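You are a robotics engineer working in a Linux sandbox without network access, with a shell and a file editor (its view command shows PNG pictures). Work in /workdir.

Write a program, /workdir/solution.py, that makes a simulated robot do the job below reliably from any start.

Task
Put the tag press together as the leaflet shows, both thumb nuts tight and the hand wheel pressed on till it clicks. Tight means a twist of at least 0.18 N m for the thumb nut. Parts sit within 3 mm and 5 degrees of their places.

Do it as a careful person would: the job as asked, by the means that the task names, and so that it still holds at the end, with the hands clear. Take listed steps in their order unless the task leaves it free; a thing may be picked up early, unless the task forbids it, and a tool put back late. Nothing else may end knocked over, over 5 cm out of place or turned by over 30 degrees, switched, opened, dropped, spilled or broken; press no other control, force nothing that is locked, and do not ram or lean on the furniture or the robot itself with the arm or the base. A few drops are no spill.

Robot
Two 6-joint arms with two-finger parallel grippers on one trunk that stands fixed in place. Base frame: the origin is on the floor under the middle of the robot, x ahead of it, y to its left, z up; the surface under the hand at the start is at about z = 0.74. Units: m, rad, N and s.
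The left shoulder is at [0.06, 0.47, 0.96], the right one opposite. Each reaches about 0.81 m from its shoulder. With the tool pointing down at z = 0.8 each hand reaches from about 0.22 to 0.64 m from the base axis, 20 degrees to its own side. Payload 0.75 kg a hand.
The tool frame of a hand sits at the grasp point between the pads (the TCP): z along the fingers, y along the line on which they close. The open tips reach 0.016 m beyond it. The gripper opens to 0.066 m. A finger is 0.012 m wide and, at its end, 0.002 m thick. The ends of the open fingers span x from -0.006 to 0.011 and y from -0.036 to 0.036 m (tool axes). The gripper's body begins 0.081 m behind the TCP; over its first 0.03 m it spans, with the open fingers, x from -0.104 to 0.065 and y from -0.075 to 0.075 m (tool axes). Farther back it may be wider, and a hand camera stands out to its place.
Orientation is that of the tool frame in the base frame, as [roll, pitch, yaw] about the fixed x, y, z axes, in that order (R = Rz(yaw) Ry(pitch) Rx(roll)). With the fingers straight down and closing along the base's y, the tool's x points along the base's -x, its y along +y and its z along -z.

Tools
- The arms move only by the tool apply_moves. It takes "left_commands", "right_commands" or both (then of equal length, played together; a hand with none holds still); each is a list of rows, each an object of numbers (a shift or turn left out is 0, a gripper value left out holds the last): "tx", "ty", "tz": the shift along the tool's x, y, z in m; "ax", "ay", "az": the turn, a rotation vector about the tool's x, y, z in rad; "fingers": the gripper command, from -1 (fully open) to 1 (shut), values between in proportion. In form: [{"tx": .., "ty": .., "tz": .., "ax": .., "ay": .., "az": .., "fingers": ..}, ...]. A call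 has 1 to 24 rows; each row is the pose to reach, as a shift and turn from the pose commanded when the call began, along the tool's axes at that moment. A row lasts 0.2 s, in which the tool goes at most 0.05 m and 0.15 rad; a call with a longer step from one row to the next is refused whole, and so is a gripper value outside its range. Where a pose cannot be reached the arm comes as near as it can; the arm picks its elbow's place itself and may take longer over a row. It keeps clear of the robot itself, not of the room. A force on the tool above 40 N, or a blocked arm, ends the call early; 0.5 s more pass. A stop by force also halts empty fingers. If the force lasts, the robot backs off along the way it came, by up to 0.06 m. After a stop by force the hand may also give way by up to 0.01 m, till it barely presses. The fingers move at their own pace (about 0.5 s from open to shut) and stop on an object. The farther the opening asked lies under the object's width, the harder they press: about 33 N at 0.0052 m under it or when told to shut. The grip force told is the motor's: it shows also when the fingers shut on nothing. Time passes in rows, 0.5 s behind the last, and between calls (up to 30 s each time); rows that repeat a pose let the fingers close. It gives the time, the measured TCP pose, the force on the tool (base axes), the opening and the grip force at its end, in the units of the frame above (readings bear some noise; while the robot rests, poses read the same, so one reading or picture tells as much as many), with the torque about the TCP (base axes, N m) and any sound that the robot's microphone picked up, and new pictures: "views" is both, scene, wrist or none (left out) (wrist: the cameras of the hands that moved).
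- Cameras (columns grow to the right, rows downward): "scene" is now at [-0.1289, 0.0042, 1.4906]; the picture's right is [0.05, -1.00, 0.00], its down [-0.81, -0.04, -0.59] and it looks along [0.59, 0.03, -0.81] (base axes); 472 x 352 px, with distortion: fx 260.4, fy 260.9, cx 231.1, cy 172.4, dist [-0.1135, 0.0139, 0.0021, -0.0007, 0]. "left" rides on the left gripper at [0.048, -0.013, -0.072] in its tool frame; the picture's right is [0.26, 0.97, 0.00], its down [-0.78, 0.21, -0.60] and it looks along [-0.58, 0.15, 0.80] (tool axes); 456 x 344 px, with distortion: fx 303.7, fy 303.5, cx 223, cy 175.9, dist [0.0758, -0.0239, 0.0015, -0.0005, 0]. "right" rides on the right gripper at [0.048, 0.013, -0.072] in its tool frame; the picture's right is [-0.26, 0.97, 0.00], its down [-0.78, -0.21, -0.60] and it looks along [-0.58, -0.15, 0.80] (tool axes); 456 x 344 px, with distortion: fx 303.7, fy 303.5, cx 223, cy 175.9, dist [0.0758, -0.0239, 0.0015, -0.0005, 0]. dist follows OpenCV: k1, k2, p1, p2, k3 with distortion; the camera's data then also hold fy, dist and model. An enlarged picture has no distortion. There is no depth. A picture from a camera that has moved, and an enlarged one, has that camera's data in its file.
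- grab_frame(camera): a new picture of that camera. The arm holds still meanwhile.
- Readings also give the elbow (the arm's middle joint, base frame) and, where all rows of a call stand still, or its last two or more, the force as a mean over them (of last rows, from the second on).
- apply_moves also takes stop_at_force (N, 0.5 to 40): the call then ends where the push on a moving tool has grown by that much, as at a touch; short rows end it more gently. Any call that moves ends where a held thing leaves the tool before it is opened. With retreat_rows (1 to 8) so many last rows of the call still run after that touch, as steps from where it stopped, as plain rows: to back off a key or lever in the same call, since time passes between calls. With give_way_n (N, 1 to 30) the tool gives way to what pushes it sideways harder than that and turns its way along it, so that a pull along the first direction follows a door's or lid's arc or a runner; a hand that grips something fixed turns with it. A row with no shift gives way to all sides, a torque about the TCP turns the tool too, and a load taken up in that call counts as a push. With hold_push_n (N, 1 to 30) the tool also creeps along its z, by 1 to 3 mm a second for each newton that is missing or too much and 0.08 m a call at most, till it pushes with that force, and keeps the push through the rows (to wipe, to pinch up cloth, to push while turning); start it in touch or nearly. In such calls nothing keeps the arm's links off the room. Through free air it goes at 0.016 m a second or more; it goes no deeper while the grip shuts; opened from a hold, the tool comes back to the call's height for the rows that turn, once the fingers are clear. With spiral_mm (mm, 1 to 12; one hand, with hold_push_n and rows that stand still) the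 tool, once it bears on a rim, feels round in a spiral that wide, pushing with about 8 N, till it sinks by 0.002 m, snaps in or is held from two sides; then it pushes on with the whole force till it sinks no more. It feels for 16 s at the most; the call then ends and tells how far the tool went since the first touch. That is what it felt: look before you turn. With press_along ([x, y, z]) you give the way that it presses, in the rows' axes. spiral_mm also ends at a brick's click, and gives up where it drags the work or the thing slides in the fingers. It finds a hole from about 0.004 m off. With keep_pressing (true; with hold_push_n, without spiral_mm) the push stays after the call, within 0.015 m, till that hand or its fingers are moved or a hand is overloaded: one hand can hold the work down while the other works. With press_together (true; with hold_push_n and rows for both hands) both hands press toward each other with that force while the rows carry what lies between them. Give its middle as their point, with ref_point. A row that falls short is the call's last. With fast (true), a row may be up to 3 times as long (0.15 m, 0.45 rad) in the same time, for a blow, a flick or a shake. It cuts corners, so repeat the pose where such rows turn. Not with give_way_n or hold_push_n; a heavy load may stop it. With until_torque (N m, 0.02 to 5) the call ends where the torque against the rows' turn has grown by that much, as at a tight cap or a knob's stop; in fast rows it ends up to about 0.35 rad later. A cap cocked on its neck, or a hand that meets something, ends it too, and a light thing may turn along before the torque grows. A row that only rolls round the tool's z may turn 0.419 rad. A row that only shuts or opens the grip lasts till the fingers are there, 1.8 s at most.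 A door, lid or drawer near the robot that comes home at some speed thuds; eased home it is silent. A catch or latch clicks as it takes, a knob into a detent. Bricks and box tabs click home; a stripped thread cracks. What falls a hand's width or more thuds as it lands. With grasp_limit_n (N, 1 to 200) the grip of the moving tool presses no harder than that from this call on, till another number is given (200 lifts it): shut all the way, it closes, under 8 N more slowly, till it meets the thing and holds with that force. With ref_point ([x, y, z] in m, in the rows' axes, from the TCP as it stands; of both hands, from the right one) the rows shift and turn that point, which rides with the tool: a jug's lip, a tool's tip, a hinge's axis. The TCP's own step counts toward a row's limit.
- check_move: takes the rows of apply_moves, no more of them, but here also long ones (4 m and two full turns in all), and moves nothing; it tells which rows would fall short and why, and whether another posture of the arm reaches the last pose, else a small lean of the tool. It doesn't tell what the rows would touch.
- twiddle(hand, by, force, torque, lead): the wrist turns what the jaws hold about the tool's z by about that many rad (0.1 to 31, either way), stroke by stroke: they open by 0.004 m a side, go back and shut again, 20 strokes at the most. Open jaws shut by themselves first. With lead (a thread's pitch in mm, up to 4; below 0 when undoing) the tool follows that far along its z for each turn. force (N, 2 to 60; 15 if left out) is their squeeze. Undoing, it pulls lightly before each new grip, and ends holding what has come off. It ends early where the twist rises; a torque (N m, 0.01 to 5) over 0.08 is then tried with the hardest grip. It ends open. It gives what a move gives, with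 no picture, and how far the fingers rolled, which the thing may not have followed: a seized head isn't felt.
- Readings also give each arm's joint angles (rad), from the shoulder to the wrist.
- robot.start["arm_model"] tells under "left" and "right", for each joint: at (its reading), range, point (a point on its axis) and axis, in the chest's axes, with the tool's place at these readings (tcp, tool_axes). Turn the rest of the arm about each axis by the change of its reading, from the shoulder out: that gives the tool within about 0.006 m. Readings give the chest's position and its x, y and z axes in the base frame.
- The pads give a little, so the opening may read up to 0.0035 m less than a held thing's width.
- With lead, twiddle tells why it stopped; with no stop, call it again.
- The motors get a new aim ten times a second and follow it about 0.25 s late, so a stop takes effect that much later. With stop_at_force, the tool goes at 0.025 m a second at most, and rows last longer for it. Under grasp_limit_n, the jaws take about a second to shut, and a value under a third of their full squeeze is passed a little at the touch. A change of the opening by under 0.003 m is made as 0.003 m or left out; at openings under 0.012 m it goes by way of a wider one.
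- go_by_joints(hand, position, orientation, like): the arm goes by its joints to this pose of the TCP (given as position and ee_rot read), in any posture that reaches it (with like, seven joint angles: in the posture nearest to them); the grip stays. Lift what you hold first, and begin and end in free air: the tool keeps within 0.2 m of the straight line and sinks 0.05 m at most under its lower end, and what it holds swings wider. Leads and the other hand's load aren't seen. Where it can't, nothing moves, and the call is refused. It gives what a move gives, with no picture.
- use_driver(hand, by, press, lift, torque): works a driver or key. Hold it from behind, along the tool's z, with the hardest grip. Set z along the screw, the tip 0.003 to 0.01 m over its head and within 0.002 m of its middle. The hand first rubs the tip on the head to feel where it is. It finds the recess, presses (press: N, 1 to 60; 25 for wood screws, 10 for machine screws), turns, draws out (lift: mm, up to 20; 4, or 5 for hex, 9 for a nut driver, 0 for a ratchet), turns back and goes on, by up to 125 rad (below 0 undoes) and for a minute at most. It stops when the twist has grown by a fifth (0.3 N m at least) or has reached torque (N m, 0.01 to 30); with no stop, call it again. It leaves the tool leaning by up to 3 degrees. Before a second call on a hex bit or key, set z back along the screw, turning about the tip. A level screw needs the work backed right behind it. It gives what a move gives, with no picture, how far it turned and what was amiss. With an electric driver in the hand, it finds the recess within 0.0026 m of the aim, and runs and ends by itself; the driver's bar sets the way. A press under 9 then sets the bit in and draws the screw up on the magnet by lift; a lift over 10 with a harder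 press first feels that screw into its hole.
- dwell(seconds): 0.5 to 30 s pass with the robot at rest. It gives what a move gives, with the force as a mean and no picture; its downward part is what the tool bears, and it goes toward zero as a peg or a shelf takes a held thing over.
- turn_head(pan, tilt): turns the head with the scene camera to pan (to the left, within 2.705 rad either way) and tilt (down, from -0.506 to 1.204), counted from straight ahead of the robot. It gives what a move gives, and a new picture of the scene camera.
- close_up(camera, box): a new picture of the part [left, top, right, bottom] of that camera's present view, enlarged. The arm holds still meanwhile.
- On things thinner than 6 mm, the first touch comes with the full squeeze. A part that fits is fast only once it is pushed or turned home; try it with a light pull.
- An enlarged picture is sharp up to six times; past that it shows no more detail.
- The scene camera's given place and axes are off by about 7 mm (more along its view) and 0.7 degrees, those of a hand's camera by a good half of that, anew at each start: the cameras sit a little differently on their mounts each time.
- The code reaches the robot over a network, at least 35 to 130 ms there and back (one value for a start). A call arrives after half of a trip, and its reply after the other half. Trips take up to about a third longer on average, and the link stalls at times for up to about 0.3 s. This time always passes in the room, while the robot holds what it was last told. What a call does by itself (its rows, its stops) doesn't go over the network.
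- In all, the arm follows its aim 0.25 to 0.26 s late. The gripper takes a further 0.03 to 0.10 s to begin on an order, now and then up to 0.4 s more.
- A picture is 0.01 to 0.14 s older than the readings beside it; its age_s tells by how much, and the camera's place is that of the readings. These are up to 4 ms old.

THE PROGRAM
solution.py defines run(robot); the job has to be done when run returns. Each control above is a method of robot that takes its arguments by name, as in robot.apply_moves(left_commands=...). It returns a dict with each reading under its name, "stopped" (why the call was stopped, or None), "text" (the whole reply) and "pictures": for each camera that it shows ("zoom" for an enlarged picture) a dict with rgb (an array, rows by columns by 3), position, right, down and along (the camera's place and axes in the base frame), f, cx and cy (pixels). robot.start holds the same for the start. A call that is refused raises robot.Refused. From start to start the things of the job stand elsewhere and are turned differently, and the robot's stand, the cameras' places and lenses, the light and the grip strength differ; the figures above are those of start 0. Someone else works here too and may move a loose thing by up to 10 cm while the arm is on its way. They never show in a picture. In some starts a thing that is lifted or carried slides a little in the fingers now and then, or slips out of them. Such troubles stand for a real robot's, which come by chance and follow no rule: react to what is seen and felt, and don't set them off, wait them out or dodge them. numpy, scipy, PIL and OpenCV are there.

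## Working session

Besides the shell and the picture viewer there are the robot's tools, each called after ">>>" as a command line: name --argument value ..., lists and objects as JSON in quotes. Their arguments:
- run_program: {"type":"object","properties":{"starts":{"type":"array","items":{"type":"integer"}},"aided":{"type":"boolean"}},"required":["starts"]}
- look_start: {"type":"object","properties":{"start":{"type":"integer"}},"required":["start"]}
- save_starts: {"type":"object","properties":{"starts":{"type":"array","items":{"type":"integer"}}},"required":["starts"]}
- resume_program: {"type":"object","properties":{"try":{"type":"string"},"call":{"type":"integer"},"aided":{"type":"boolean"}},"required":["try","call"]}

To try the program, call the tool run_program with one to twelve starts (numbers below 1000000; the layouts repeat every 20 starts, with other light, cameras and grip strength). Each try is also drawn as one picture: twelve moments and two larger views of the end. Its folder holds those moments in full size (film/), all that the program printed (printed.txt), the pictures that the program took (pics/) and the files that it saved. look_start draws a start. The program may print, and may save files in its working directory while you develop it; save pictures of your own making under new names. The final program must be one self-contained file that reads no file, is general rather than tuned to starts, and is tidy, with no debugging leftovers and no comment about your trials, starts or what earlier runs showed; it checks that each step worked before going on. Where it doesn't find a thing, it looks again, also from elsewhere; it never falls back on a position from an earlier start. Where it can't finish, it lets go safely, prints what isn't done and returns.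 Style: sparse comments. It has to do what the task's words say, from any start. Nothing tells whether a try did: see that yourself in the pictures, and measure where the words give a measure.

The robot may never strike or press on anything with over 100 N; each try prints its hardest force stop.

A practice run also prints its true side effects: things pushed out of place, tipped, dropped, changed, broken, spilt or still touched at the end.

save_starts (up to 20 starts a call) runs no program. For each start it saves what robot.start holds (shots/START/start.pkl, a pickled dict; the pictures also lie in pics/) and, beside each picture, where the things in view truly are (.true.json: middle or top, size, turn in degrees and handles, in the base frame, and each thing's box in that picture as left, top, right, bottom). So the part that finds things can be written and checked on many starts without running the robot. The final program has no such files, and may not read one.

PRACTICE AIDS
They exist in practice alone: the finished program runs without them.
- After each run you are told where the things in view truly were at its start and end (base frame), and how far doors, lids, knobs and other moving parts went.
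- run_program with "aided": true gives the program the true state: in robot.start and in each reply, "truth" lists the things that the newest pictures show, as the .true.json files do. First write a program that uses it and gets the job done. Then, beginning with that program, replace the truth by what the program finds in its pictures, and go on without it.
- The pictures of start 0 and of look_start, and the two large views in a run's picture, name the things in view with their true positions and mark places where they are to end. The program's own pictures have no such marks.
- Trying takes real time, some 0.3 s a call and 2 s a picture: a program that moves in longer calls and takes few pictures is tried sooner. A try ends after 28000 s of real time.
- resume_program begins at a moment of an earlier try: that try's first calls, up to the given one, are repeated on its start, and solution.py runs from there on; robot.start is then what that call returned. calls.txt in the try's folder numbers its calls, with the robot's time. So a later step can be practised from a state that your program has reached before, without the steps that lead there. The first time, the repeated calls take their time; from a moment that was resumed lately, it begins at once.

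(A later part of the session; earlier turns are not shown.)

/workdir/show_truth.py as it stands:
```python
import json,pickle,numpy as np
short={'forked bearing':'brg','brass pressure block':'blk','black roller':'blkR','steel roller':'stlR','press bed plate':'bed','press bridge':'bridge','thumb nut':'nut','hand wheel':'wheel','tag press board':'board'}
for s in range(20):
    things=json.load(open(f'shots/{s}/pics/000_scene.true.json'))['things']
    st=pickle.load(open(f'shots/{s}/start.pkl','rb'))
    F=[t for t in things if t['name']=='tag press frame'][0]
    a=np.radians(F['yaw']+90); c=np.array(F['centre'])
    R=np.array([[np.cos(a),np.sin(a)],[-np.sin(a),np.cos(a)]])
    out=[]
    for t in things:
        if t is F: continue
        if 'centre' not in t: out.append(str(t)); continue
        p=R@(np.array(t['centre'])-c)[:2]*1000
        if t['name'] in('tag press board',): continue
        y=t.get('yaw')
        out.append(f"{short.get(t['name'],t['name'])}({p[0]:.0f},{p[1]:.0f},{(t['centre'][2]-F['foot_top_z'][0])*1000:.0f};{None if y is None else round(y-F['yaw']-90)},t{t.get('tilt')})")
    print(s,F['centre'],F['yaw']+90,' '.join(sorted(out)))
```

```bash
cd /workdir && cat src/f_arm.py src/g_scene.py
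```

```text
# ---------------------------------------------------------------- the arms

class Trouble(Exception):
    """A step went wrong in a way that another try may mend."""


class Slipped(Trouble):
    pass


class Arm:
    """One arm. Poses are true ones in the frame's axes; joint angles are those of the readings."""
    # joint offsets, base, camera mount, sag of shoulder, elbow and wrist
    UNCERTAIN = np.r_[np.array([1, 1, 1, 2, 2, 3]) * DEG, 10, 10, 10, np.array([0.4, 0.4, 0.8]) * DEG,
                      5, 5, 5, np.full(3, 0.5 * DEG), np.full(4, 0.5 * DEG)]
    # how far the joints hang below their command, and how far friction holds them back
    SAG = np.array([0, 0.75, 0.55, 0, 0, 0]) * DEG
    PLAY = np.array([0.33, 0.55, 0.3, 0.08, 0.08, 0.25]) * DEG

    def __init__(self, robot, name):
        start = robot.start
        self.robot, self.name = robot, name
        self.side = 1 if name == 'left' else -1
        chest = pose(1000 * np.array(start['chest position']), np.array(start['chest axes']).T)
        self.chain = Chain(start['arm_model'][name], chest)
        self.read(start)
        self.aim, self.fingers = self.q, -1.0
        self.told_mount = inv(self.reading) @ View(start['pictures'][name]).told
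        self.mount, self.origin, self.nudge = self.told_mount, np.eye(4), np.eye(4)
        self.errors, self.sightings = np.zeros(len(self.UNCERTAIN)), []
        self.held = self.grip = self.in_hand = None
        self._hands = {}
        self.home = self.chain.inverse(pose((270, 420 * self.side, 1000), DOWN))[0]

    def read(self, reply):
        get = lambda key: np.array(reply[f'{self.name}_{key}'], float)
        self.reading = pose(1000 * get('position'), Rotation.from_euler('xyz', get('ee_rot')).as_matrix())
        q, joints = self.chain.inverse(self.reading)[0], get('joint angles')[Chain.JOINTS]
        self.q = q if np.abs(q - joints).max() < 0.02 else joints
        self.width, self.force, self.moment = 1000 * float(get('width')), get('ft_force'), get('moment')
        self.reply = reply

    # calibration

    def bent(self, q, errors):
        _, points, axes = self.chain.frames(q)
        lever = np.cross(points[5] - points, -EZ)
        sag = (lever * axes).sum(1)[1:5] / [500, 300, 100, 100]
        return errors[:6] + np.r_[0, errors[18:] * sag, 0]

    def base(self, errors):
        return self.origin @ pose(self.chain.shoulder) @ screw(errors[6:12]) @ pose(-self.chain.shoulder)

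    def camera(self, q=None, errors=None):
        q = self.q if q is None else q
        nudge, errors = (self.nudge, self.errors) if errors is None else (np.eye(4), errors)
        return (nudge @ self.base(errors) @ self.chain.forward(q + self.bent(q, errors))
                @ self.told_mount @ screw(errors[12:18]))

    def tool(self, q=None):
        return self.camera(q) @ inv(self.mount)

    def rough_joints(self, T):
        """Joint angles for one tool pose or many, sag left out, and the reach left over."""
        e = self.errors
        q, spare = self.chain.inverse(inv(self.nudge @ self.base(e)) @ T @ self.mount
                                      @ inv(self.told_mount @ screw(e[12:18])))
        return q - e[:6], spare

    def joints(self, T):
        q = self.rough_joints(T)[0]
        return q + self.errors[:6] - self.bent(q + self.errors[:6] - self.bent(q, self.errors), self.errors)

    def strain(self, T):
        """How awkward it is to hold the tool so: 0 is easy, infinite is out of reach."""
        q, spare = self.rough_joints(T)
        room = np.minimum(q - self.chain.limits[:, 0], self.chain.limits[:, 1] - q).min(-1) / DEG
        bend, roll = q[..., 4] / DEG, np.abs(q[..., 3]) / DEG
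        cost = sum(np.maximum(1 - x, 0) ** 2 * 3 for x in ((spare - 4) / 30, (room - 6) / 20, (bend - 12) / 25))
        return np.where((spare > 4) & (room > 6) & (bend > 12) & (roll < 125), cost, np.inf)

    def within_reach(self, T):
        """The pose, drawn toward the shoulder if it lies too far out."""
        for _ in range(3):
            spare = self.rough_joints(T)[1]
            if spare < 3.5:
                inward = apply(self.origin, self.chain.shoulder) - apply(T, self.chain.wrist)
                T = pose(unit(inward * [1, 1, 0]) * (4 - spare)) @ T
        return T

    def calibrate(self, camera, info):
        """Takes in the camera's measured pose; info is in the camera's axes."""
        floor = np.linalg.inv(spread(0.25, 0.12))
        weight = np.linalg.cholesky(np.linalg.inv(np.linalg.inv(info + spread(30, 10)) + floor)).T
        self.sightings = [s for s in self.sightings if np.abs(s[0] - self.q).max() > 3 * DEG][-15:]
        self.sightings.append((self.q, inv(camera), weight))

        def misfit(x):
            return np.concatenate([w @ twist(back @ self.camera(q, x * self.UNCERTAIN))
                                   for q, back, w in self.sightings] + [x])

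        x = self.errors / self.UNCERTAIN
        for _ in range(2 if len(self.sightings) < 4 else 1):
            r = misfit(x)
            J = np.array([misfit(x + d) - r for d in 1e-3 * np.eye(len(x))]).T / 1e-3
            x = x - np.linalg.lstsq(J, r, rcond=None)[0]
        self.errors = x * self.UNCERTAIN
        model = self.camera(self.q, self.errors)
        rest = np.linalg.solve(info + spread(0.4, 0.15), info @ twist(inv(model) @ camera))
        self.nudge = model @ screw(rest) @ inv(model)

    def hand(self, width=None):
        """The fingers' shape, the palm's shape, and points on both."""
        width = round(self.width if width is None else width)
        if width not in self._hands:
            fingers, palm = finger_solids(width), palm_solids(self.told_mount[:3, 3])
            self._hands[width] = (Shape(fingers), Shape(palm), surface_points(fingers, 4), surface_points(palm, 10))
        return self._hands[width]

    def bulk(self):
        """Points on the hand and on what it holds, in the tool's axes."""
        held = [apply(self.in_hand, self.held.kind.points)] if self.held else []
        return np.vstack([self.hand()[2][::3], self.hand()[3]] + held)

    # moving

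    def play(self, aims, **options):
        """Sends joint aims, one row each. Returns why the call was stopped, if it was."""
        for first in range(0, len(aims), 24):
            chunk, back, rows = aims[first:first + 24], inv(self.chain.forward(self.aim - self.SAG)), []
            for aim in chunk:
                x = twist(back @ self.chain.forward(aim - self.SAG)) * [0.001, 0.001, 0.001, 1, 1, 1]
                rows.append(dict(zip(('tx', 'ty', 'tz', 'ax', 'ay', 'az', 'fingers'), map(float, [*x, self.fingers]))))
            self.read(self.robot.apply_moves(**{f'{self.name}_commands': rows}, **options))
            self.aim = chunk[-1]
            stopped = self.reply['stopped']
            if stopped:
                self.aim = self.q
                note('stopped', self.name, stopped)  #dev
                return stopped
        return None

    def rows_along(self, aims, pace):
        """Fills in aims on the way, at most pace mm a row."""
        rows, last = [], self.aim
        for aim in aims:
            x = twist(inv(self.chain.forward(last)) @ self.chain.forward(aim))
            n = int(max(np.linalg.norm(x[:3]) / pace, np.linalg.norm(aim - last) / min(0.11, 0.03 + pace / 300))) + 1
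            while True:
                part = [last + (aim - last) * k / n for k in range(n + 1)]
                T = [self.chain.forward(q - self.SAG) for q in part]
                steps = np.array([twist(inv(a) @ b) for a, b in zip(T, T[1:])]).reshape(n, 2, 3)
                if (np.linalg.norm(steps, axis=2) < [46, 0.138]).all():
                    break
                n += 1
            rows += part[1:]
            last = aim
        return rows

    def follow(self, path, pace=30.0, **options):
        """Runs through joint angles, each joint's aim leading it by what its friction takes."""
        lead = np.clip(self.aim - self.q, -self.PLAY, self.PLAY)
        self.aim, aims, last = self.q + lead, [], self.q
        for q in path:
            lead = np.where(np.abs(q - last) > 0.08 * DEG, np.sign(q - last) * self.PLAY, lead)
            aims.append(q + lead)
            last = q
        return self.play(self.rows_along(aims, pace), **options)

    def line(self, A, B, step=12.0):
        """Joint angles along the straight way from tool pose A to B."""
        x = twist(inv(A) @ B)
        n = int(max(np.linalg.norm(x[:3]) / step, np.linalg.norm(x[3:]) / 0.08)) + 1
        return [self.joints(self.within_reach(A @ screw(x * (k + 1) / n))) for k in range(n)]

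    def run(self, path, pace):
        stopped = self.follow(path, pace)
        if self.held and (self.width < self.grip.width - 6 or stopped and 'left' in stopped):
            raise Slipped(f'the {self.held.kind.name} slipped out of the fingers')
        if stopped:
            raise Trouble(f'the {self.name} arm was stopped: {stopped}')

    def move(self, T, pace=13.0):
        self.run(self.line(self.tool(), T), pace)

    def open_to(self, width):
        self.fingers = float(np.clip(1 - 2 * width / FULL_OPENING, -1, 1))
        self.play([self.aim])

    def look(self):
        return View(self.robot.grab_frame(camera=self.name)['pictures'][self.name])


# ---------------------------------------------------------------- finding things with the scene camera

class Scene:
    """Where everything is. The frame's axes serve as the world's: the board's top is at height 0."""
    NEAR = (-20, 0), (-20, 200), (-20, -220)
    FAR = (-230, 230), (-230, -230), (0, 480), (0, -480)

    def __init__(self, robot):
        self.robot, self.parts, self.stands = robot, [], []
        self.origin = self.wide = self.camera = self.board_tone = None

    def things(self, *skip):
        return [(FRAME, WORLD)] + [(p.kind.shape, p.T) for p in self.parts if p not in skip]

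    def seated(self):
        return [p for p in self.parts if p.seat is not None]

    def support(self, xy):
        """The height of the top that a thing would lie on there."""
        column = np.c_[np.tile(xy[:2], (112, 1)), np.arange(112) + 0.5]
        solid = FRAME.holds(column)
        for p in self.seated():
            solid |= p.kind.shape.holds(apply(inv(p.T), column))
        if solid.any():
            return column[solid, 2].max() + 0.5
        return 0.0 if (np.abs(xy[:2] - BOARD_MIDDLE) < BOARD_HALF).all() else -BOARD_THICKNESS

    def close_up(self, pixel, zoom):
        size = np.array([self.wide.w, self.wide.h])
        half = size / zoom / 2
        middle = np.clip(pixel, half, size - half)
        box = [int(v) for v in np.r_[middle - half, middle + half]]
        return View(self.robot.close_up(camera='scene', box=box)['pictures']['zoom'])

    def close_up_of(self, point, zoom=4):
        return self.close_up(self.wide.project(apply(inv(self.camera), point)), zoom)

    def find_frame(self):
        for pan, tilt in ((0, 0.95), (0.5, 0.9), (-0.5, 0.9), (0, 0.7)):
            self.wide = wide = View(self.robot.turn_head(pan=pan, tilt=tilt)['pictures']['scene'])
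            tone = wide.tone - np.median(wide.tone, (0, 1))
            pink = cv2.blur(((tone[..., 1] > 0.3) & (tone[..., 2] < 0)).astype(np.float32), (21, 21))
            for row, col in peaks(pink, 3, 21):
                view = self.close_up(np.array([col, row]), 4)
                middle = on_level(wide, wide.told, (col, row), TABLE_HEIGHT + 40)
                guesses = [pose((*middle[:2], TABLE_HEIGHT + BOARD_THICKNESS), rot(EZ * yaw * DEG))
                           for yaw in range(-40, 41, 5)]
                fit = search((view, view.told, []), FRAME, guesses, 40, spread((30, 30, 8), (0.8, 0.8, 10)))[0]
                snap('frame', view, view.told, [(FRAME, fit.T)], f'{fit.score:.2f}')  #dev
                if fit.score > 0.43:
                    self.origin = inv(pose((*fit.T[:2, 3], TABLE_HEIGHT + BOARD_THICKNESS), rot(EZ * yaw_of(fit.T))))
                    self.camera = inv(fit.T) @ view.told
                    bare = view.cover(BOARD, inv(self.camera)) & ~view.cover(FRAME, inv(self.camera))
                    self.board_tone = np.median(view.tone[bare], 0)
                    return
        raise Trouble('the press frame was not found')

    def foreground(self, view):
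        """The pixels that show neither board, table, frame nor a seated part."""
        back, tone = inv(self.camera), view.tone - self.board_tone
        board = view.cover(BOARD, back).astype(np.uint8)
        table = np.median(tone[board == 0], 0) if (board == 0).any() else np.zeros(3)
        rim = np.ones((7, 7), np.uint8)
        known = (cv2.dilate(board, rim) > 0) & (np.linalg.norm(tone / (0.3, 0.06, 0.06), axis=2) < 1)
        known |= (cv2.erode(board, rim) == 0) & (np.linalg.norm((tone - table) / (0.17, 0.07, 0.07), axis=2) < 1)
        for shape, T, colour in [(FRAME, WORLD, PINK)] + [(p.kind.shape, p.T, p.kind.colour) for p in self.seated()]:
            known |= (cv2.dilate(view.cover(shape, back @ T).astype(np.uint8), rim) > 0) & (likeness(tone, colour) > 0.02)
        return ~known & view.cover(WORK_AREA, back)

    def lying_poses(self, kind, view, cam, pixel, step):
        """The poses in which a part seen at this pixel may lie."""
        guesses = []
        for lie in kind.lies:
            turned = [turn(EZ, yaw) @ lie for yaw in kind.yaws(lie, step)]
            for level in LEVELS:
                spot = on_level(view, cam, pixel, level + lie[2, 3])
                if any(abs(self.support(spot[:2] + d) - level) < 2 for d in ((0, 0), (8, 8), (-8, 8), (8, -8), (-8, -8))):
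                    guesses += [pose((*spot[:2], level or kind.lift)) @ T for T in turned]
            spot = on_level(view, cam, pixel, lie[2, 3] - 2)
            out = spot[:2] - BOARD_MIDDLE
            beyond = np.abs(out) - BOARD_HALF
            for k in np.nonzero(beyond > -kind.radius)[0]:
                if lie is kind.lies[0] and beyond.max() < kind.radius < 40:
                    axis = np.cross(EZ, np.eye(3)[k] * np.sign(out[k]))
                    guesses += [pose(spot, rot(axis * tilt * DEG) @ T[:3, :3]) for T in turned for tilt in (20, 40)]
        return guesses

    def candidates(self, kind, view, free):
        match = likeness(view.tone - self.board_tone, kind.colour)
        size = int(min(kind.radius, 40) * 1.3 * view.f[0] / np.linalg.norm(self.camera[:3, 3])) | 1
        near, far = (cv2.GaussianBlur((match * free).astype(np.float32), (0, 0), size / k) for k in (3, 1))
        blurred = near - 1.5 * far
        found = []
        for row, col in peaks(blurred, 4 + len(kind.seats), size):
            if blurred[row, col] < 0.05:
                break
            guesses = self.lying_poses(kind, view, self.camera, (col, row), 15 if kind.radius < 40 else 6)
            shot = view, self.camera, [(s, T, 0.5) for s, T in self.things()]
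            for fit in search(shot, kind.shape, guesses or [WORLD], int(kind.radius / 2 + 6),
                              spread((15, 15, 1.5), (4, 4, 15)), keep=8):
                covered = view.cover(kind.shape, inv(self.camera) @ fit.T)
                whole = view.inside(view.project(apply(inv(self.camera) @ fit.T, kind.shape.points))).mean()
                around = (cv2.dilate(covered.astype(np.uint8), np.ones((13, 13), np.uint8)) > 0) & ~covered
                if covered.any():
                    fit.score *= whole * np.sqrt(min(1, (match * (0.3 + 0.7 * free))[covered].mean() / 0.55))
                    fit.score *= 1 - (match * free)[around].mean()
                    found.append(fit)
        return found

    def survey(self):
        """Looks for every part that is not yet in its seat."""
        views = []
        for spots in (self.NEAR, self.FAR):
            views += [self.close_up_of((*spot, 20)) for spot in spots]
            self.parts = self.seated()
            free = [self.foreground(view) for view in views]
            for kind in (BED, BRIDGE, WHEEL, BLOCK, BLACK_ROLLER, NUT, BEARING, STEEL_ROLLER):
                if not self.missing(kind):
                    continue
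                fits = [fit for view, mask in zip(views, free) for fit in self.candidates(kind, view, mask)]
                for fit in sorted(fits, key=lambda f: -f.score):
                    core = apply(fit.T, 0.8 * kind.points[::5])
                    if any(s.holds(apply(inv(T), core)).mean() > 0.08 for s, T in self.things()):
                        continue
                    note('survey', kind.name, fit.score, fit.count, tw(fit.T), 'taken' if fit.score > 0.3 and self.missing(kind) else '')  #dev
                    if fit.score < 0.3 or not self.missing(kind):
                        break
                    self.parts.append(Part(kind, fit.T))
                    for view, mask in zip(views, free):
                        mask &= ~view.cover(kind.shape, inv(self.camera) @ fit.T)
            if not any(self.missing(kind) for kind in KINDS):
                break
        for view in views[1:]: snap('survey', view, self.camera, self.things())  #dev

    def missing(self, kind):
        return len(kind.seats) - sum(p.kind is kind for p in self.parts)
```

```bash
cd /workdir && cat src/h_bench.py src/i_plan.py t_plan.py
```

```text
# ---------------------------------------------------------------- moving among the things, and the hands' cameras

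class Bench(Scene):
    def __init__(self, robot):
        super().__init__(robot)
        self.arms = [Arm(robot, 'left'), Arm(robot, 'right')]

    def gap(self, P, *skip):
        """How near the points come to anything, up to 20 mm."""
        x, _, z = P.T
        gap = min(20, z.min() + BOARD_THICKNESS, (LEAFLET_FOOT + LEAFLET_LEAN * z - x).min() + 5)
        for shape, T in [(BOARD, WORLD)] + self.stands + self.things(*skip):
            Q = apply(inv(T), P)
            near = ((Q > shape.low - gap) & (Q < shape.high + gap)).all(1)
            if near.any():
                gap = min(gap, shape.depth(Q[near]).min())
        return gap

    def hand_gaps(self, arm, T, width, part=None):
        """The room round the fingers, and round the rest of the hand, but for the part itself."""
        fingers, _, on_fingers, on_palm = arm.hand(width)
        corners = apply(inv(T), np.vstack([apply(U, shape.points) for shape, U in self.things(part)]))
        corners = corners[(np.abs(corners) < 85).all(1)]
        poke = fingers.depth(corners).min() if len(corners) else 20
        return min(poke, self.gap(apply(T, on_fingers), part)), self.gap(apply(T, on_palm), part)

    def travel(self, arm, T):
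        """Takes the tool to a pose in free air, over whatever is in the way."""
        for other in self.arms:
            if other is not arm:
                self.park(other)
        P, start = arm.bulk(), arm.tool()
        ends = [(apply(U, P), self.gap(apply(U, P))) for U in (start, T)]
        for height in (0, 25, 50, 75, 100, 120, 140, 165, 200):
            A, B = (arm.within_reach(raised(U, max(0, height - Q[:, 2].min()))) for U, (Q, _) in zip((start, T), ends))
            a, b = arm.joints(A), arm.joints(B)
            n = int(np.abs(b - a) @ [600, 600, 450, 200, 200, 120] / 22) + 1
            across = [a + (b - a) * (k + 1) / n for k in range(n)]
            up, down = arm.line(start, A, 20), arm.line(B, T, 20)
            needs = [min(ends[0][1] - 1.5, 4)] * len(up) + [min(ends[1][1] - 1.5, 4)] * len(down)
            needs += [min(14, ends[0][1] - 1 + 8 * k + height / 10, ends[1][1] - 1 + height / 10 + 8 * (n - 1 - k))
                      for k in range(n)]
            if all(self.gap(apply(arm.tool(q), P)) > need for q, need in zip(up + down + across, needs)):
                break
        note('travel', arm.name, tw(T), 'height', height)  #dev
        pace = 25 if arm.held else 40
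        arm.run(up[-1:] + across[-1:] if len(up) < 3 else up + across[-1:], pace)
        if np.abs(offset(T, B)[:3]).max() > 1:
            arm.move(T, 20)

    def park(self, arm):
        if np.abs(arm.q - arm.home).max() > 5 * DEG:
            if self.origin is None:
                arm.run([arm.home], 40)
            else:
                arms, self.arms = self.arms, [arm]
                try:
                    self.travel(arm, arm.tool(arm.home))
                finally:
                    self.arms = arms

    def shot(self, arm, view, *skip):
        """A hand's picture with everything that may hide what is sought in it."""
        tool = arm.tool()
        others = [(arm.hand()[0], tool, 1.5)] + [(s, T, 0.6) for s, T in self.things(*skip)[1:]]
        if arm.held:
            others.append((arm.held.kind.shape, tool @ arm.in_hand, 1.0))
        return view, arm.camera(), others

    def sight(self, arm, view):
        """Corrects the arm's calibration by what its camera shows of the frame."""
        shot = self.shot(arm, view)
        if len(arm.sightings) < 3:
            about = [shot[1] @ pose((0, 0, d)) @ turn(EZ, a * DEG) @ inv(shot[1]) for a in (-6, -3, 0, 3, 6) for d in (-12, 0, 12)]
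            fit = search(shot, FRAME, about, 60, spread(20, 5), keep=6)[0]
        else:
            fit = search(shot, FRAME, [WORLD], 16, spread(3, 1), keep=2)[0]
        good = fit.count > 70 and fit.score > 0.4
        if fit.count > 70: snap('sight', view, shot[1], [(FRAME, fit.T, shot[2])], f'{fit.score:.2f} {fit.count} {tw(fit.T).round(1)}')  #dev
        if good:
            camera = inv(fit.T) @ shot[1]
            R, t = camera[:3, :3], camera[:3, 3]
            carry = np.block([[R, np.cross(np.eye(3), t) @ R], [0 * R, R]])
            arm.calibrate(camera, carry.T @ fit.info @ carry)
        return good

    def calibrate(self, arm):
        """Looks at the frame from several sides, to learn where the hand and its camera truly are."""
        shoulder, stances = unit(apply(self.origin, arm.chain.shoulder) * [1, 1, 0]), []
        for yaw in range(-180, 180, 20):
            options = []
            for tilt in range(0, 51, 10):
                R = rot(np.cross(EZ, shoulder) * tilt * DEG) @ rot(EZ * yaw * DEG) @ DOWN
                T = pose((0, 0, 55), R) @ pose(-arm.mount[:3, 3] - 230 * arm.mount[:3, 2])
                T = raised(T, max(0, 150 - apply(T, arm.bulk())[:, 2].min()))
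                if apply(T, arm.bulk())[:, 0].max() < 170:
                    options.append((arm.strain(T) + tilt / 100, tilt, T))
            if options and min(options)[0] < 2:
                stances.append(min(options)[2])
        stances.sort(key=lambda T: arm.joints(T)[5])
        chosen = np.linspace(0, len(stances) - 1, 5).round().astype(int) if stances else []
        tips = []
        for k, index in enumerate(list(chosen) + list(range(1, len(stances), 3))):
            arm.fingers = -1.0 if k % 2 == 0 else -0.4
            self.travel(arm, stances[index])
            view = arm.look()
            depths = [pose(d * arm.told_mount[:3, 2]) for d in range(-14, 15, 2)]
            fit = search((view, arm.told_mount, []), finger_tips(arm.width), depths, 40, spread(6, 0.05), keep=8)[0]
            note('tips', arm.name, fit.score, tw(fit.T))  #dev
            if fit.score > 0.45:
                tips.append(fit.T[:3, 3])
                arm.mount = pose(-np.median(tips, 0)) @ arm.told_mount
            self.sight(arm, view)
            if len(arm.sightings) >= 5 and len(tips) >= 3:
                note('calibrated', arm.name, arm.errors[:6] / DEG, arm.errors[6:9], arm.errors[9:12] / DEG, arm.errors[12:15], arm.errors[15:] / DEG)  #dev
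                return
        if len(arm.sightings) < 3 or not tips:
            raise Trouble(f'the {arm.name} hand could not see the frame')

    def locate(self, arm, part):
        """Finds a loose part exactly, in a picture from the hand."""
        kind, view = part.kind, arm.look()
        self.sight(arm, view)
        _, cam, others = self.shot(arm, view, part)
        shot = view, cam, others + [(FRAME, WORLD, 0.6)]
        pixel = view.project(apply(inv(cam), part.T[:3, 3]))
        guesses = [part.T] + self.lying_poses(kind, view, cam, pixel, 15 if kind.radius < 40 else 5)
        fit = search(shot, kind.shape, guesses, 36, spread((12, 12, 3), (5, 5, 12)), keep=10, blur=3)[0]
        flat, angle = kind.levelled(fit.T)
        level = min(LEVELS + (kind.lift,), key=lambda z: abs(fit.T[2, 3] - flat[2, 3] - z))
        if angle < 6 * DEG and abs(fit.T[2, 3] - flat[2, 3] - level) < 3.5:
            lying = refine([shot], kind.shape, fit.T, spread((5, 5, 0.3), (0.3, 0.3, 5)), raised(flat, level), (4, 2, 2))
            fit = lying if lying.score > 0.85 * fit.score else fit
        snap('locate', view, cam, [(kind.shape, fit.T, shot[2])], f'{fit.score:.2f} {fit.count} {(offset(fit.T, part.T) * [1, 1, 1, 57, 57, 57]).round(1)}')  #dev
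        if fit.score < 0.33 or fit.count < 40:
            raise Trouble(f'the {kind.name} is not where it was seen')
        part.T = fit.T

    def check_hold(self, arm, view):
        """Measures how the held part sits in the fingers. Returns how far it had moved there."""
        kind, before = arm.held.kind, arm.in_hand
        shot = view, arm.mount, [(arm.hand()[0], WORLD, 1.2)]
        kept = refine([shot], kind.shape, before, spread((1.2, 0.5, 1.2), (0.8, 2, 0.8)))
        turned = [pose(PAD) @ turn(EY, a * DEG) @ pose(-PAD) @ before for a in range(-24, 25, 4)]
        slid = search(shot, kind.shape, turned, 30, spread((6, 0.7, 6), (1, 5, 1)), keep=5)[0]
        fit = slid if slid.score * slid.count > 1.15 * kept.score * kept.count and slid.score > 0.35 else kept
        snap('hold', view, arm.mount, [(kind.shape, fit.T, shot[2])], f'{kept.score:.2f} {slid.score:.2f} {fit.count} {(offset(fit.T, before) * [1, 1, 1, 57, 57, 57]).round(1)}')  #dev
        if fit.score > 0.25:
            arm.in_hand = fit.T
        return np.linalg.norm(apply(arm.in_hand, kind.points) - apply(before, kind.points), axis=1).max()


# ---------------------------------------------------------------- choosing hands and grips

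LOOK_BACK = 55.0


def opening(width, seated):
    return min(width + (6 if seated else 11), FULL_OPENING)


class Stop:
    """A pose that a part may be taken from or brought to, with the cost of each hand, grip and twin there."""

    def __init__(self, bench, part, T, role, tools=None, arms=None):
        self.bench, self.part, self.T, self.role, self.arms = bench, part, T, role, arms or bench.arms
        kind = part.kind
        self.tools = T @ (kind.tools if tools is None else tools)
        self.cost = np.full((len(self.arms),) + self.tools.shape[:2], np.inf)
        self.checked = np.zeros(self.cost.shape, bool)
        for a, arm in enumerate(self.arms):
            lowest = (self.tools[..., 2, :3] @ arm.hand(30)[1].points.T).min(-1) + self.tools[..., 2, 3]
            tilt = np.arccos(np.clip(-self.tools[..., 2, 2], -1, 1)) / DEG
            use = (lowest > -3) & (tilt < (100 if kind is WHEEL and role == 'seat' else 66))
            if use.any():
                strain = np.max([arm.strain(U) for U in self.way(self.tools[use])], 0)
                self.cost[a][use] = strain + (tilt[use] / 60) ** 2

    def way(self, H):
        """The tool poses that go with gripping there."""
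        kind = self.part.kind
        if self.role != 'seat':
            return [H, raised(H, 20), backed(H, LOOK_BACK)]
        way = [pose(-kind.way * d) @ H for d in np.linspace(0, kind.rims[0] + 12, 4)]
        if kind is NUT:
            way += [self.T @ turn(EZ, -a * DEG) @ inv(self.T) @ way[2] for a in (30, 60, 90)]
        return way

    def check(self, a, g, t, width):
        """Adds what the hand would come near to the cost. Returns whether that was known already."""
        if self.checked[a, g, t]:
            return True
        self.checked[a, g, t] = True
        arm, H, seated = self.arms[a], self.tools[g, t], self.role == 'seat'
        own = self.part.kind.shape.depth(apply(inv(self.T) @ H, arm.hand(width)[3])).min()
        fingers, palm = 20, own + 1
        for k, U in enumerate(self.way(H)):
            looking = not seated and k == 2
            f, p = self.bench.hand_gaps(arm, U, FULL_OPENING if looking else opening(width, seated), self.part)
            fingers, palm = min(fingers, f - 6 * looking), min(palm, p - 4 * looking)
            if fingers < 0.4 or palm < 3.5:
                self.cost[a, g, t] = np.inf
                return False
        self.cost[a, g, t] += 3 * max(1 - fingers / 5, 0) ** 2 + 3 * max(1 - palm / 14, 0) ** 2
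        return False


def free_spots(bench, part, lies):
    """Poses in which the part could be put down on the board."""
    kind, found = part.kind, []
    for x in (-122, -70, -15, 40):
        for y in range(-200, 201, 40):
            for lie in lies:
                for yaw in kind.yaws(lie, 30):
                    T = pose((x, y, 0)) @ turn(EZ, yaw) @ lie
                    P = apply(T, kind.points[::3]) * [1, 1, 0.2] + [0, 0, 12]
                    under = (np.abs(P[:, :2] - BOARD_MIDDLE) < BOARD_HALF - 4).all()
                    if under and bench.gap(P, part) > 11:
                        found.append(T)
    return found


def best_route(start, between, goals):
    """The cheapest chain of moves from start to a goal, each as (from, to, arm, grip), and its cost."""
    grips = start.part.kind.grips
    extra = np.array([g.cost for g in grips]) + 2.5
    stops = [start] + between + goals
    costs = np.array([s.cost.min(-1) for s in stops])
    while True:
        reached, trail, best = np.r_[0, np.full(len(stops) - 1, np.inf)], [], (np.inf, 0, 0)
        for hop in range(4 if between else 1):
            reached[1 + len(between):] = np.inf
            taken = (reached[:, None, None] + costs + extra).reshape(len(stops), -1)
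            brought = taken.min(0) + costs.reshape(len(stops), -1)
            trail.append((brought.argmin(1), taken.argmin(0)))
            reached = np.r_[np.inf, brought.min(1)[1:]]
            goal = 1 + len(between) + reached[1 + len(between):].argmin()
            best = min(best, (reached[goal], hop, goal))
        total, hop, to = best
        if not np.isfinite(total):
            return [], total
        route, known = [], True
        for hold, source in trail[hop::-1]:
            a, g = divmod(hold[to], len(grips))
            for k in (to, source[hold[to]]):
                known &= stops[k].check(a, g, stops[k].cost[a, g].argmin(), grips[g].width)
                costs[k, a, g] = stops[k].cost[a, g].min()
            route.insert(0, (stops[source[hold[to]]], stops[to], a, g))
            to = source[hold[to]]
        if known:
            return route, total


class Move:
    """One part to be carried by one hand to a seat or to a spot on the way."""

    def __init__(self, route, cost):
        start, self.to, a, g = route[0]
        self.part, self.arm, self.cost, self.hops = start.part, start.arms[a], cost, len(route)
        self.grip, self.tool = self.part.kind.grips[g], start.tools[g, start.cost[a, g].argmin()]


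class Planner:
    """Plans for one part; what lies round its seats and spots is worked out once."""

    def __init__(self, bench, part):
        self.bench, self.part, self.between = bench, part, None
        taken = [p.seat for p in bench.seated() if p.kind is part.kind]
        self.goals = [Stop(bench, part, T, 'seat') for k, T in enumerate(part.kind.seats) if k not in taken]

    def plan(self, stay=None, direct=False):
        part, kind = self.part, self.part.kind
        start = Stop(self.bench, part, part.T, 'start')
        if stay:
            q = stay.rough_joints(backed(start.tools, LOOK_BACK))[0]
            start.cost += 1.0
            start.cost[self.bench.arms.index(stay)] -= np.exp(-np.abs(q - stay.q).max(-1) / (12 * DEG))
        route, cost = best_route(start, [], self.goals)
        if cost > 9 and not direct:
            if self.between is None:
                flat, _ = kind.levelled(part.T)
                lies = kind.lies[:1] if abs(flat[2, 3] - kind.lies[0][2, 3]) < 0.1 and flat[2, 2] > 0 else kind.lies[:3]
                self.between = [Stop(self.bench, part, T, 'spot') for T in free_spots(self.bench, part, lies)]
            route, cost = best_route(start, self.between, self.goals)
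        return Move(route, cost) if route else None
from a10 import *
class R:
    def __init__(s,st): s.start=st
def setup(s):
    st=pickle.load(open(f'/workdir/shots/{s}/start.pkl','rb')); things=json.load(open(f'/workdir/shots/{s}/pics/000_scene.true.json'))['things']
    c=1000*np.array([t for t in things if t['name']=='tag press frame'][0]['centre']); F=pose((c[0],c[1],746))
    b=Bench(R(st)); b.origin=inv(F)
    for a in b.arms: a.origin=b.origin
    for k,T,tilt in true_parts(things,F):
        if k is BLOCK and tilt==90: T=T@turn(EX,np.pi/2)
        elif k is WHEEL and tilt: T=pose(T[:3,3]-[0,5,2],rot(EX*45*DEG))
        elif k in(BLOCK,NUT) and tilt:
            out=T[:2,3]-BOARD_MIDDLE; j=(abs(out)-BOARD_HALF).argmax(); T=pose(T[:3,3],rot(np.cross(EZ,np.eye(3)[j]*np.sign(out[j]))*tilt*DEG)@T[:3,:3])
        b.parts.append(Part(k,T))
    return b,F
def descr(H,arm):
    return f'tilt{np.arccos(-H[2,2])/DEG:.0f}{"u" if H[2,0]<0 else "a"}/s{float(arm.rough_joints(H)[1]):.0f}'
if __name__=='__main__':
  for s in map(int,sys.argv[1:]):
    b,F=setup(s); print('start',s,F[:2,3])
    for kind in KINDS:
        for _ in kind.seats:
            line=''; t=time.time()
            for hop in range(5):
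                ms=[Planner(b,p).plan() for p in b.parts if p.kind is kind and p.seat is None]
                ms=[m for m in ms if m]
                if not ms: line+=' NONE'; b.parts.remove([p for p in b.parts if p.kind is kind and p.seat is None][0]); break
                m=min(ms,key=lambda m:m.cost); a=b.arms.index(m.arm); g=kind.grips.index(m.grip); H=m.to.tools[g,m.to.cost[a,g].argmin()]
                line+=f' [{m.arm.name[0]} c{m.cost:.1f} {descr(m.tool,m.arm)}->{descr(H,m.arm)} {m.to.T[:2,3].round()}]'
                m.part.T=m.to.T
                if m.to.role=='seat': m.part.seat=[k for k,T in enumerate(kind.seats) if T is m.to.T][0]; break
            print('  ',kind.name[:8],f'{time.time()-t:.0f}s',line)
```

View /workdir/start0/pics/000_scene.png

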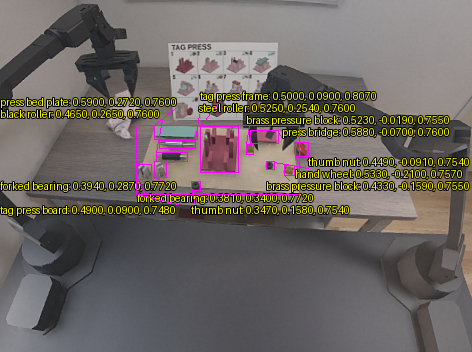

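```bash
cd /workdir && cat exp/e6.py a10.py && ls runs runs/010_start0 && python3 show_truth.py | head -40 && cat shots/0/pics/000_scene.true.json | head -c 3000
```

```text
def run(robot):
    arms=[Arm(robot,n) for n in('left','right')]
    for a in arms: a.run([a.home],40)
    r=robot.grab_frame(camera='scene'); v=View(r['pictures']['scene'])
    c=1000*np.array([t for t in robot.start['truth'] if t['name']=='tag press frame'][0]['centre']); F=pose((c[0],c[1],746))
    out=[r]
    for y in (0,200,-220):
        u=v.project(apply(inv(v.told)@F,(-20,y,20)))
        out.append(robot.close_up(camera='scene',box=[int(u[0]-59),int(u[1]-44),int(u[0]-59)+118,int(u[1]-44)+88]))
    cal=[]
    for a in arms:
        a.origin=inv(F)
        for yaw,pitch in ((0,0),(-60,-15),(-110,-30),(30,-25),(-150,-35)):
            toward=np.arctan2(-F[1,3]+470*a.side,-F[0,3]+60)
            R=rot(np.cross([np.cos(toward),np.sin(toward),0],EZ)*pitch*DEG)@rot(EZ*yaw*DEG*a.side)@DOWN
            T=a.within_reach(pose((0,0,50),R)@pose(-a.mount[:3,3]-a.mount[:3,2]*235))
            note(a.name,T[:3,3],a.strain(T))
            if np.isfinite(a.strain(a.within_reach(T)@pose((0,0,-8)))) or 1:
                if T[2,3]<160: T[2,3]=160; T=a.within_reach(T)
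                if np.abs(a.joints(T)[5])>2.9: continue
                a.run([a.joints(T)],40); cal.append((a.name,a.q,a.width,robot.grab_frame(camera=a.name)['pictures'][a.name]))
                a.open_to(40 if a.width>50 else 66)
        a.run([a.home],40)
    pickle.dump((out,cal,F,robot.start),open('log.pkl','wb'))
from devlib import *
names={'forked bearing':BEARING,'brass pressure block':BLOCK,'black roller':BLACK_ROLLER,'steel roller':STEEL_ROLLER,'press bed plate':BED,'press bridge':BRIDGE,'thumb nut':NUT,'hand wheel':WHEEL}
def true_parts(things,F):
    out=[]
    for t in things:
        k=names.get(t['name'])
        if not k: continue
        p=1000*np.array(t['centre'])-F[:3,3]; yaw=t['yaw']*DEG
        if k in(BEARING,BLOCK,BRIDGE,BED): yaw+=np.pi/2
        if k is STEEL_ROLLER: p[1]+=10.5
        if k is WHEEL: p[2]+=8
        out.append((k,pose(p,rot(EZ*yaw)),t['tilt']))
    return out
if __name__=='__main__':
  acc={}
  for s in (0,7,13,16,18):
    out,cal,F,st=pickle.load(open(f'runs/010_start{s}/log.pkl','rb'))
    V=[View(o['pictures']['zoom']) for o in out[1:]]
    f=search((V[0],V[0].told,[]),FRAME,[F],30,spread(10,1))[0]; cam=inv(f.T)@V[0].told
    print(s,f.score,tw(inv(F)@f.T))
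    board=np.median(V[0].tone[V[0].cover(BOARD,inv(cam))&~V[0].cover(FRAME,inv(cam))],0); print('board',board)
    P=true_parts(st['truth'],F)
    for v in V:
        for k,T,tilt in P+[(type('K',(),dict(name='frame',shape=FRAME)),WORLD,0)]:
            if tilt not in(0,90) or (tilt and k is BLOCK): continue
            m=cv2.erode(v.cover(k.shape,inv(cam)@T).astype(np.uint8),np.ones((3,3)))>0
            if m.sum()>200: acc.setdefault(k.name,[]).append(np.r_[np.median(v.tone[m],0)-board,v.tone[m].std(0)])
        m=~v.cover(BOARD,inv(cam)); m[:150]=0; acc.setdefault('table',[]).append(np.r_[np.median(v.tone[m],0)-board,v.tone[m].std(0)])
    if s==7: tile([draw(v,[(k.shape,inv(cam)@T) for k,T,_ in P]+[(FRAME,inv(cam)),(BOARD,inv(cam))],s=1.5) for v in V[1:]],2)
  for k,a in acc.items(): a=np.array(a); print(k,len(a),a.mean(0),'between',a[:,:3].std(0))
runs:
001_start0
003_start1
004_start1
005_start1
006_start14
006_start2
007_start1
008_start1
009_start1
010_start0
010_start13
010_start16
010_start18
010_start7

runs/010_start0:
calls.txt
film
film.png
log.pkl
notes.txt
pics
printed.txt
solution.py
0 [0.5, 0.09, 0.807] 0.0 bed(90,182,14;0,t0) blk(-67,-249,9;166,t0) blk(23,-109,9;99,t0) blkR(-35,175,14;0,t90) brg(-106,197,26;124,t0) brg(-119,250,26;156,t0) bridge(88,-160,14;-90,t0) nut(-153,68,8;-158,t0) nut(-51,-181,8;-21,t0) stlR(25,164,14;1,t90) wheel(33,-300,11;148,t44)
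1 [0.45, -0.06, 0.807] 0.0 bed(90,182,14;0,t0) blk(-66,-257,9;-168,t0) blk(24,-232,9;138,t0) blkR(-35,175,14;0,t90) brg(-106,216,26;52,t0) brg(-84,110,26;28,t0) bridge(88,-160,14;-90,t0) nut(-125,-172,8;172,t0) nut(-133,-238,8;127,t0) stlR(25,165,14;1,t90) tag press leaflet(252,12,127;-90,t0) tea towel(193,437,16;None,tNone) wheel(-133,-48,14;-110,t0)
2 [0.45, -0.06, 0.807] 0.0 bed(90,182,14;0,t0) blk(-120,-164,9;-72,t0) blk(-145,-211,9;177,t0) blkR(-35,175,14;0,t90) brg(-103,236,26;-148,t0) brg(-94,111,26;178,t0) bridge(88,-160,14;-90,t0) nut(-134,27,8;29,t0) nut(-15,-177,8;-8,t0) stlR(25,165,14;1,t90) tag press leaflet(280,-4,127;-84,t0) tea towel(193,437,16;None,tNone) wheel(-103,-277,14;80,t0)
3 [0.5, -0.06, 0.807] 0.0 bed(90,182,14;0,t0) blk(-139,-269,9;-117,t0) blk(39,-285,8;151,t19) blkR(-35,175,14;0,t90) brg(-105,125,26;-90,t0) brg(-90,217,26;152,t0) bridge(88,-160,14;-90,t0) nut(-2,-171,8;-153,t0) nut(-99,-170,8;6,t0) stlR(25,165,14;1,t90) wheel(-55,-302,11;117,t44)
4 [0.45, 0.04, 0.807] 0.0 bed(90,182,14;0,t0) blk(-51,-265,9;161,t0) blk(72,-264,9;-96,t0) blkR(-35,175,14;0,t90) brg(-101,248,26;71,t0) brg(-101,91,26;94,t0) bridge(88,-160,14;-90,t0) nut(-65,-172,8;-127,t0) nut(14,-200,8;-47,t0) stlR(25,164,14;1,t90) tag press leaflet(277,-27,127;-93,t0) wheel(-135,-7,14;44,t0)
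5 [0.4, 0.04, 0.807] 0.0 bed(90,182,14;0,t0) blk(-117,-251,9;-2,t0) blk(-72,-137,9;156,t0) blkR(-35,175,14;0,t90) brg(-105,125,26;-90,t0) brg(-105,185,26;-90,t0) bridge(88,-160,14;-90,t0) nut(-134,-1,8;18,t0) nut(-25,-150,8;21,t0) stlR(25,165,14;1,t90) tag press leaflet(271,2,127;-93,t0) tea towel(193,437,16;None,tNone) wheel(-12,-241,14;91,t0)
6 [0.5, -0.01, 0.807] 0.0 bed(90,182,14;0,t0) blk(-132,-230,9;-160,t0) blk(-137,-13,9;87,t0) blkR(-35,175,14;0,t90) brg(-105,125,26;-90,t0) brg(-118,67,26;178,t0) bridge(88,-160,14;-90,t0) nut(-41,-254,8;28,t0) nut(33,-271,8;18,t0) stlR(25,164,14;1,t90) wheel(6,-184,14;-16,t0)
7 [0.5, 0.04, 0.807] 0.0 bed(90,182,14;0,t0) blk(-154,-59,9;-89,t0) blk(27,-295,6;48,t21) blkR(-35,175,14;-1,t90) brg(-105,185,26;-90,t0) brg(-117,146,26;-117,t0) bridge(88,-160,14;-90,t0) nut(-130,0,8;66,t0) nut(90,-250,8;-89,t0) stlR(25,164,14;1,t90) wheel(-54,-239,14;58,t0)
8 [0.45, 0.09, 0.807] 0.0 bed(90,182,14;0,t0) blk(-129,-52,9;50,t0) blk(-83,-220,9;-55,t0) blkR(-35,175,14;0,t90) brg(-113,118,26;59,t0) brg(-117,69,26;-175,t0) bridge(88,-160,14;-90,t0) nut(-7,-117,8;69,t0) nut(-74,-142,8;143,t0) stlR(25,164,14;1,t90) tag press leaflet(278,-16,127;-83,t0) wheel(33,-301,11;142,t44)
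9 [0.45, 0.04, 0.807] 0.0 bed(90,182,14;0,t0) blk(-145,-227,9;0,t0) blk(17,-278,9;84,t0) blkR(-35,175,14;0,t90) brg(-105,125,26;-90,t0) brg(-91,198,26;-143,t0) bridge(88,-160,14;-90,t0) nut(-124,-64,8;-77,t0) nut(-131,-132,8;10,t0) stlR(25,164,14;1,t90) tag press leaflet(273,28,127;-86,t0) wheel(-19,-158,14;158,t0)
10 [0.45, 0.04, 0.807] 0.0 bed(90,182,14;0,t0) blk(-137,46,9;167,t0) blk(-144,-238,9;1,t0) blkR(-35,175,14;0,t90) brg(-105,185,26;-90,t0) brg(-118,145,26;167,t0) bridge(88,-160,14;-90,t0) nut(-79,-128,8;144,t0) nut(17,-207,8;163,t0) stlR(25,164,14;1,t90) tag press leaflet(266,-22,127;-91,t0) wheel(-59,-246,14;-57,t0)
11 [0.45, 0.04, 0.807] 0.0 bed(90,182,14;0,t0) blk(-135,-76,9;-46,t0) blk(-143,140,9;-9,t0) blkR(-35,175,14;-1,t90) brg(-111,228,26;-119,t0) brg(-93,116,26;149,t0) bridge(88,-160,14;-90,t0) nut(-109,-136,8;-146,t0) nut(-27,-134,8;25,t0) stlR(25,164,14;1,t90) tea towel(193,437,16;None,tNone) wheel(-113,-278,14;120,t0)
12 [0.45, 0.04, 0.807] 0.0 bed(90,182,14;0,t0) blk(-121,7,9;63,t0) blk(-141,-129,9;58,t0) blkR(-35,175,14;-1,t90) brg(-113,201,26;109,t0) brg(-89,131,26;-37,t0) bridge(88,-160,14;-90,t0) nut(-63,-136,8;-28,t0) nut(81,-248,8;39,t0) stlR(25,164,14;1,t90) tag press leaflet(265,0,127;-89,t0) tea towel(193,437,16;None,tNone) wheel(-38,-201,14;-172,t0)
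13 [0.45, -0.06, 0.807] 0.0 bed(90,182,14;0,t0) blk(-176,-250,4;0,t90) blk(-7,-117,9;152,t0) blkR(-35,175,14;-1,t90) brg(-101,232,26;159,t0) brg(-84,112,26;101,t0) bridge(88,-160,14;-90,t0) nut(-108,-228,8;103,t0) nut(57,-249,8;-83,t0) stlR(25,164,14;1,t90) tag press leaflet(287,15,127;-84,t0) tea towel(193,437,16;None,tNone) wheel(-142,-13,14;92,t0)
14 [0.45, -0.06, 0.807] 0.0 bed(90,182,14;0,t0) blk(-154,-164,9;107,t0) blk(16,-122,9;114,t0) blkR(-35,175,14;0,t90) brg(-105,185,26;-90,t0) brg(-88,132,26;-58,t0) bridge(88,-160,14;-90,t0) nut(-107,-248,8;-167,t0) nut(-138,-62,8;-89,t0) stlR(25,165,14;1,t90) tag press leaflet(263,-10,127;-94,t0) wheel(-39,-251,14;6,t0)
15 [0.45, 0.04, 0.807] 0.0 bed(90,182,14;0,t0) blk(-149,20,9;175,t0) blk(-99,-216,9;93,t0) blkR(-35,175,14;0,t90) brg(-108,167,26;7,t0) brg(-83,119,26;59,t0) bridge(88,-160,14;-90,t0) nut(-125,-269,8;-117,t0) nut(117,-254,8;80,t0) stlR(25,164,14;1,t90) tag press leaflet(277,-24,127;-85,t0) wheel(-98,-157,14;-158,t0)
16 [0.45, -0.06, 0.807] 0.0 bed(90,182,14;0,t0) blk(-140,51,9;13,t0) blk(-68,-164,9;-52,t0) blkR(-35,175,14;-1,t90) brg(-105,125,26;-90,t0) brg(-110,220,26;-103,t0) bridge(88,-160,14;-90,t0) nut(-127,-68,8;-84,t0) nut(-163,-266,5;30,t41) stlR(25,164,14;1,t90) wheel(5,-196,14;158,t0)
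17 [0.5, -0.06, 0.807] 0.0 bed(90,182,14;0,t0) blk(-125,-3,9;110,t0) blk(-98,-236,9;26,t0) blkR(-35,175,14;0,t90) brg(-93,171,26;96,t0) brg(-98,99,26;81,t0) bridge(88,-160,14;-90,t0) nut(-164,-151,5;92,t41) nut(-35,-183,8;-8,t0) stlR(25,164,14;1,t90) wheel(19,-277,14;-49,t0)
18 [0.5, -0.06, 0.807] 0.0 bed(90,182,14;0,t0) blk(-137,-53,9;-4,t0) blk(-65,-320,3;-168,t0) blkR(-35,175,14;-1,t90) brg(-101,112,26;8,t0) brg(-94,247,26;-98,t0) bridge(88,-160,14;-90,t0) nut(-131,-170,8;52,t0) nut(-75,-197,8;-106,t0) stlR(25,164,14;1,t90) wheel(59,-279,14;27,t0)
19 [0.4, -0.01, 0.807] 0.0 bed(90,182,14;0,t0) blk(-132,-257,9;26,t0) blk(-65,-166,9;-173,t0) blkR(-35,175,14;0,t90) brg(-103,237,26;-50,t0) brg(-105,125,26;-90,t0) bridge(88,-160,14;-90,t0) nut(-119,-132,8;-104,t0) nut(-136,28,8;-127,t0) stlR(25,164,14;1,t90) tag press leaflet(285,-13,127;-86,t0) tea towel(193,437,16;None,tNone) wheel(66,-259,14;180,t0)
{"time_s": 0.0, "things": [{"name": "forked bearing", "centre": [0.394, 0.287, 0.772], "size": [0.02, 0.032, 0.052], "yaw": 124.0, "tilt": 0, "foot_top_z": [0.746, 0.798], "box": [154, 161, 166, 177]}, {"name": "brass pressure block", "centre": [0.433, -0.159, 0.755], "size": [0.02, 0.032, 0.019], "yaw": 166.0, "tilt": 0, "foot_top_z": [0.746, 0.765], "box": [284, 165, 294, 175]}, {"name": "forked bearing", "centre": [0.381, 0.34, 0.772], "size": [0.02, 0.032, 0.052], "yaw": 156.0, "tilt": 0, "foot_top_z": [0.746, 0.798], "box": [137, 164, 151, 179]}, {"name": "brass pressure block", "centre": [0.523, -0.019, 0.755], "size": [0.02, 0.032, 0.019], "yaw": 99.0, "tilt": 0, "foot_top_z": [0.746, 0.765], "box": [246, 144, 253, 154]}, {"name": "black roller", "centre": [0.465, 0.265, 0.76], "size": [0.028, 0.028, 0.114], "yaw": 0.0, "tilt": 90, "foot_top_z": [0.746, 0.774], "box":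 [156, 152, 187, 161]}, {"name": "steel roller", "centre": [0.525, 0.254, 0.76], "size": [0.028, 0.028, 0.135], "yaw": 1.0, "tilt": 90, "foot_top_z": [0.746, 0.774], "box": [159, 140, 195, 148]}, {"name": "press bed plate", "centre": [0.59, 0.272, 0.76], "size": [0.058, 0.156, 0.008], "yaw": 0.0, "tilt": 0, "foot_top_z": [0.756, 0.764], "box": [154, 125, 197, 139]}, {"name": "press bridge", "centre": [0.588, -0.07, 0.76], "size": [0.104, 0.056, 0.008], "yaw": -90.0, "tilt": 0, "foot_top_z": [0.756, 0.764], "box": [250, 130, 278, 143]}, {"name": "thumb nut", "centre": [0.449, -0.091, 0.754], "size": [0.028, 0.027, 0.016], "yaw": -21.0, "tilt": 0, "foot_top_z": [0.746, 0.762], "box": [266, 161, 274, 169]}, {"name": "thumb nut", "centre": [0.347, 0.158, 0.754], "size": [0.028, 0.027, 0.016], "yaw": -158.0, "tilt": 0, "foot_top_z": [0.746, 0.762], "box": [191, 181, 200, 190]}, {"name": "hand wheel", "centre": [0.533, -0.21, 0.757], "size": [0.054, 0.054, 0.028], "yaw": 148.0, "tilt": 44, "foot_top_z": [0.721, 0.794], "box": [295, 142, 308, 156]}, {"name": "tag press frame", "centre": [0.5, 0.09, 0.807], "size": [0.124, 0.17, 0.122], "yaw": -90.0, "tilt": 0, "foot_top_z": [0.746, 0.868], "box": [200, 126, 238, 172]}, {"name": "tag press board", "centre": [0.49, 0.09, 0.748], "size": [0.56, 0.29, 0.016], "yaw": -90.0, "tilt": 0, "foot_top_z": [0.74, 0.756], "box": [136, 125, 299, 194]}]}
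```

```bash
cd /workdir && ls tmp runs/001_start0/pics runs/004_start1/pics runs/003_start1/pics runs/010_start0/pics | head -150
```

```text
runs/001_start0/pics:
000_left.json
000_left.png
000_right.json
000_right.png
000_scene.json
000_scene.png
001_zoom.json
001_zoom.png
002_zoom.json
002_zoom.png
003_zoom.json
003_zoom.png
004_zoom.json
004_zoom.png
005_zoom.json
005_zoom.png
006_zoom.json
006_zoom.png
007_zoom.json
007_zoom.png
008_zoom.json
008_zoom.png
009_zoom.json
009_zoom.png
010_zoom.json
010_zoom.png

runs/003_start1/pics:
000_left.json
000_left.png
000_right.json
000_right.png
000_scene.json
000_scene.png
006_right.json
006_right.png
007_zoom.json
007_zoom.png
008_zoom.json
008_zoom.png
012_right.json
012_right.png
013_zoom.json
013_zoom.png
014_zoom.json
014_zoom.png
019_right.json
019_right.png
020_zoom.json
020_zoom.png
021_zoom.json
021_zoom.png
026_right.json
026_right.png
027_zoom.json
027_zoom.png
028_zoom.json
028_zoom.png
032_right.json
032_right.png
033_zoom.json
033_zoom.png
034_zoom.json
034_zoom.png
039_right.json
039_right.png
040_zoom.json
040_zoom.png
041_zoom.json
041_zoom.png
046_right.json
046_right.png
047_zoom.json
047_zoom.png
048_zoom.json
048_zoom.png

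runs/004_start1/pics:
000_left.json
000_left.png
000_right.json
000_right.png
000_scene.json
000_scene.png
006_left.json
006_left.png
007_zoom.json
007_zoom.png
011_left.json
011_left.png
013_zoom.json
013_zoom.png
017_left.json
017_left.png
018_zoom.json
018_zoom.png
023_left.json
023_left.png
024_zoom.json
024_zoom.png
029_left.json
029_left.png
030_zoom.json
030_zoom.png
034_left.json
034_left.png
035_zoom.json
035_zoom.png
040_left.json
040_left.png
041_zoom.json
041_zoom.png
045_left.json
045_left.png
046_zoom.json
046_zoom.png
051_left.json
051_left.png
052_zoom.json
052_zoom.png
058_right.json
058_right.png
059_zoom.json
059_zoom.png
064_right.json
064_right.png
065_zoom.json
065_zoom.png
070_right.json
070_right.png
071_zoom.json
071_zoom.png
076_right.json
076_right.png
077_zoom.json
077_zoom.png
082_right.json
082_right.png
083_zoom.json
083_zoom.png
087_right.json
087_right.png
088_zoom.json
088_zoom.png
093_right.json
093_right.png
094_zoom.json
094_zoom.png
099_right.json
```

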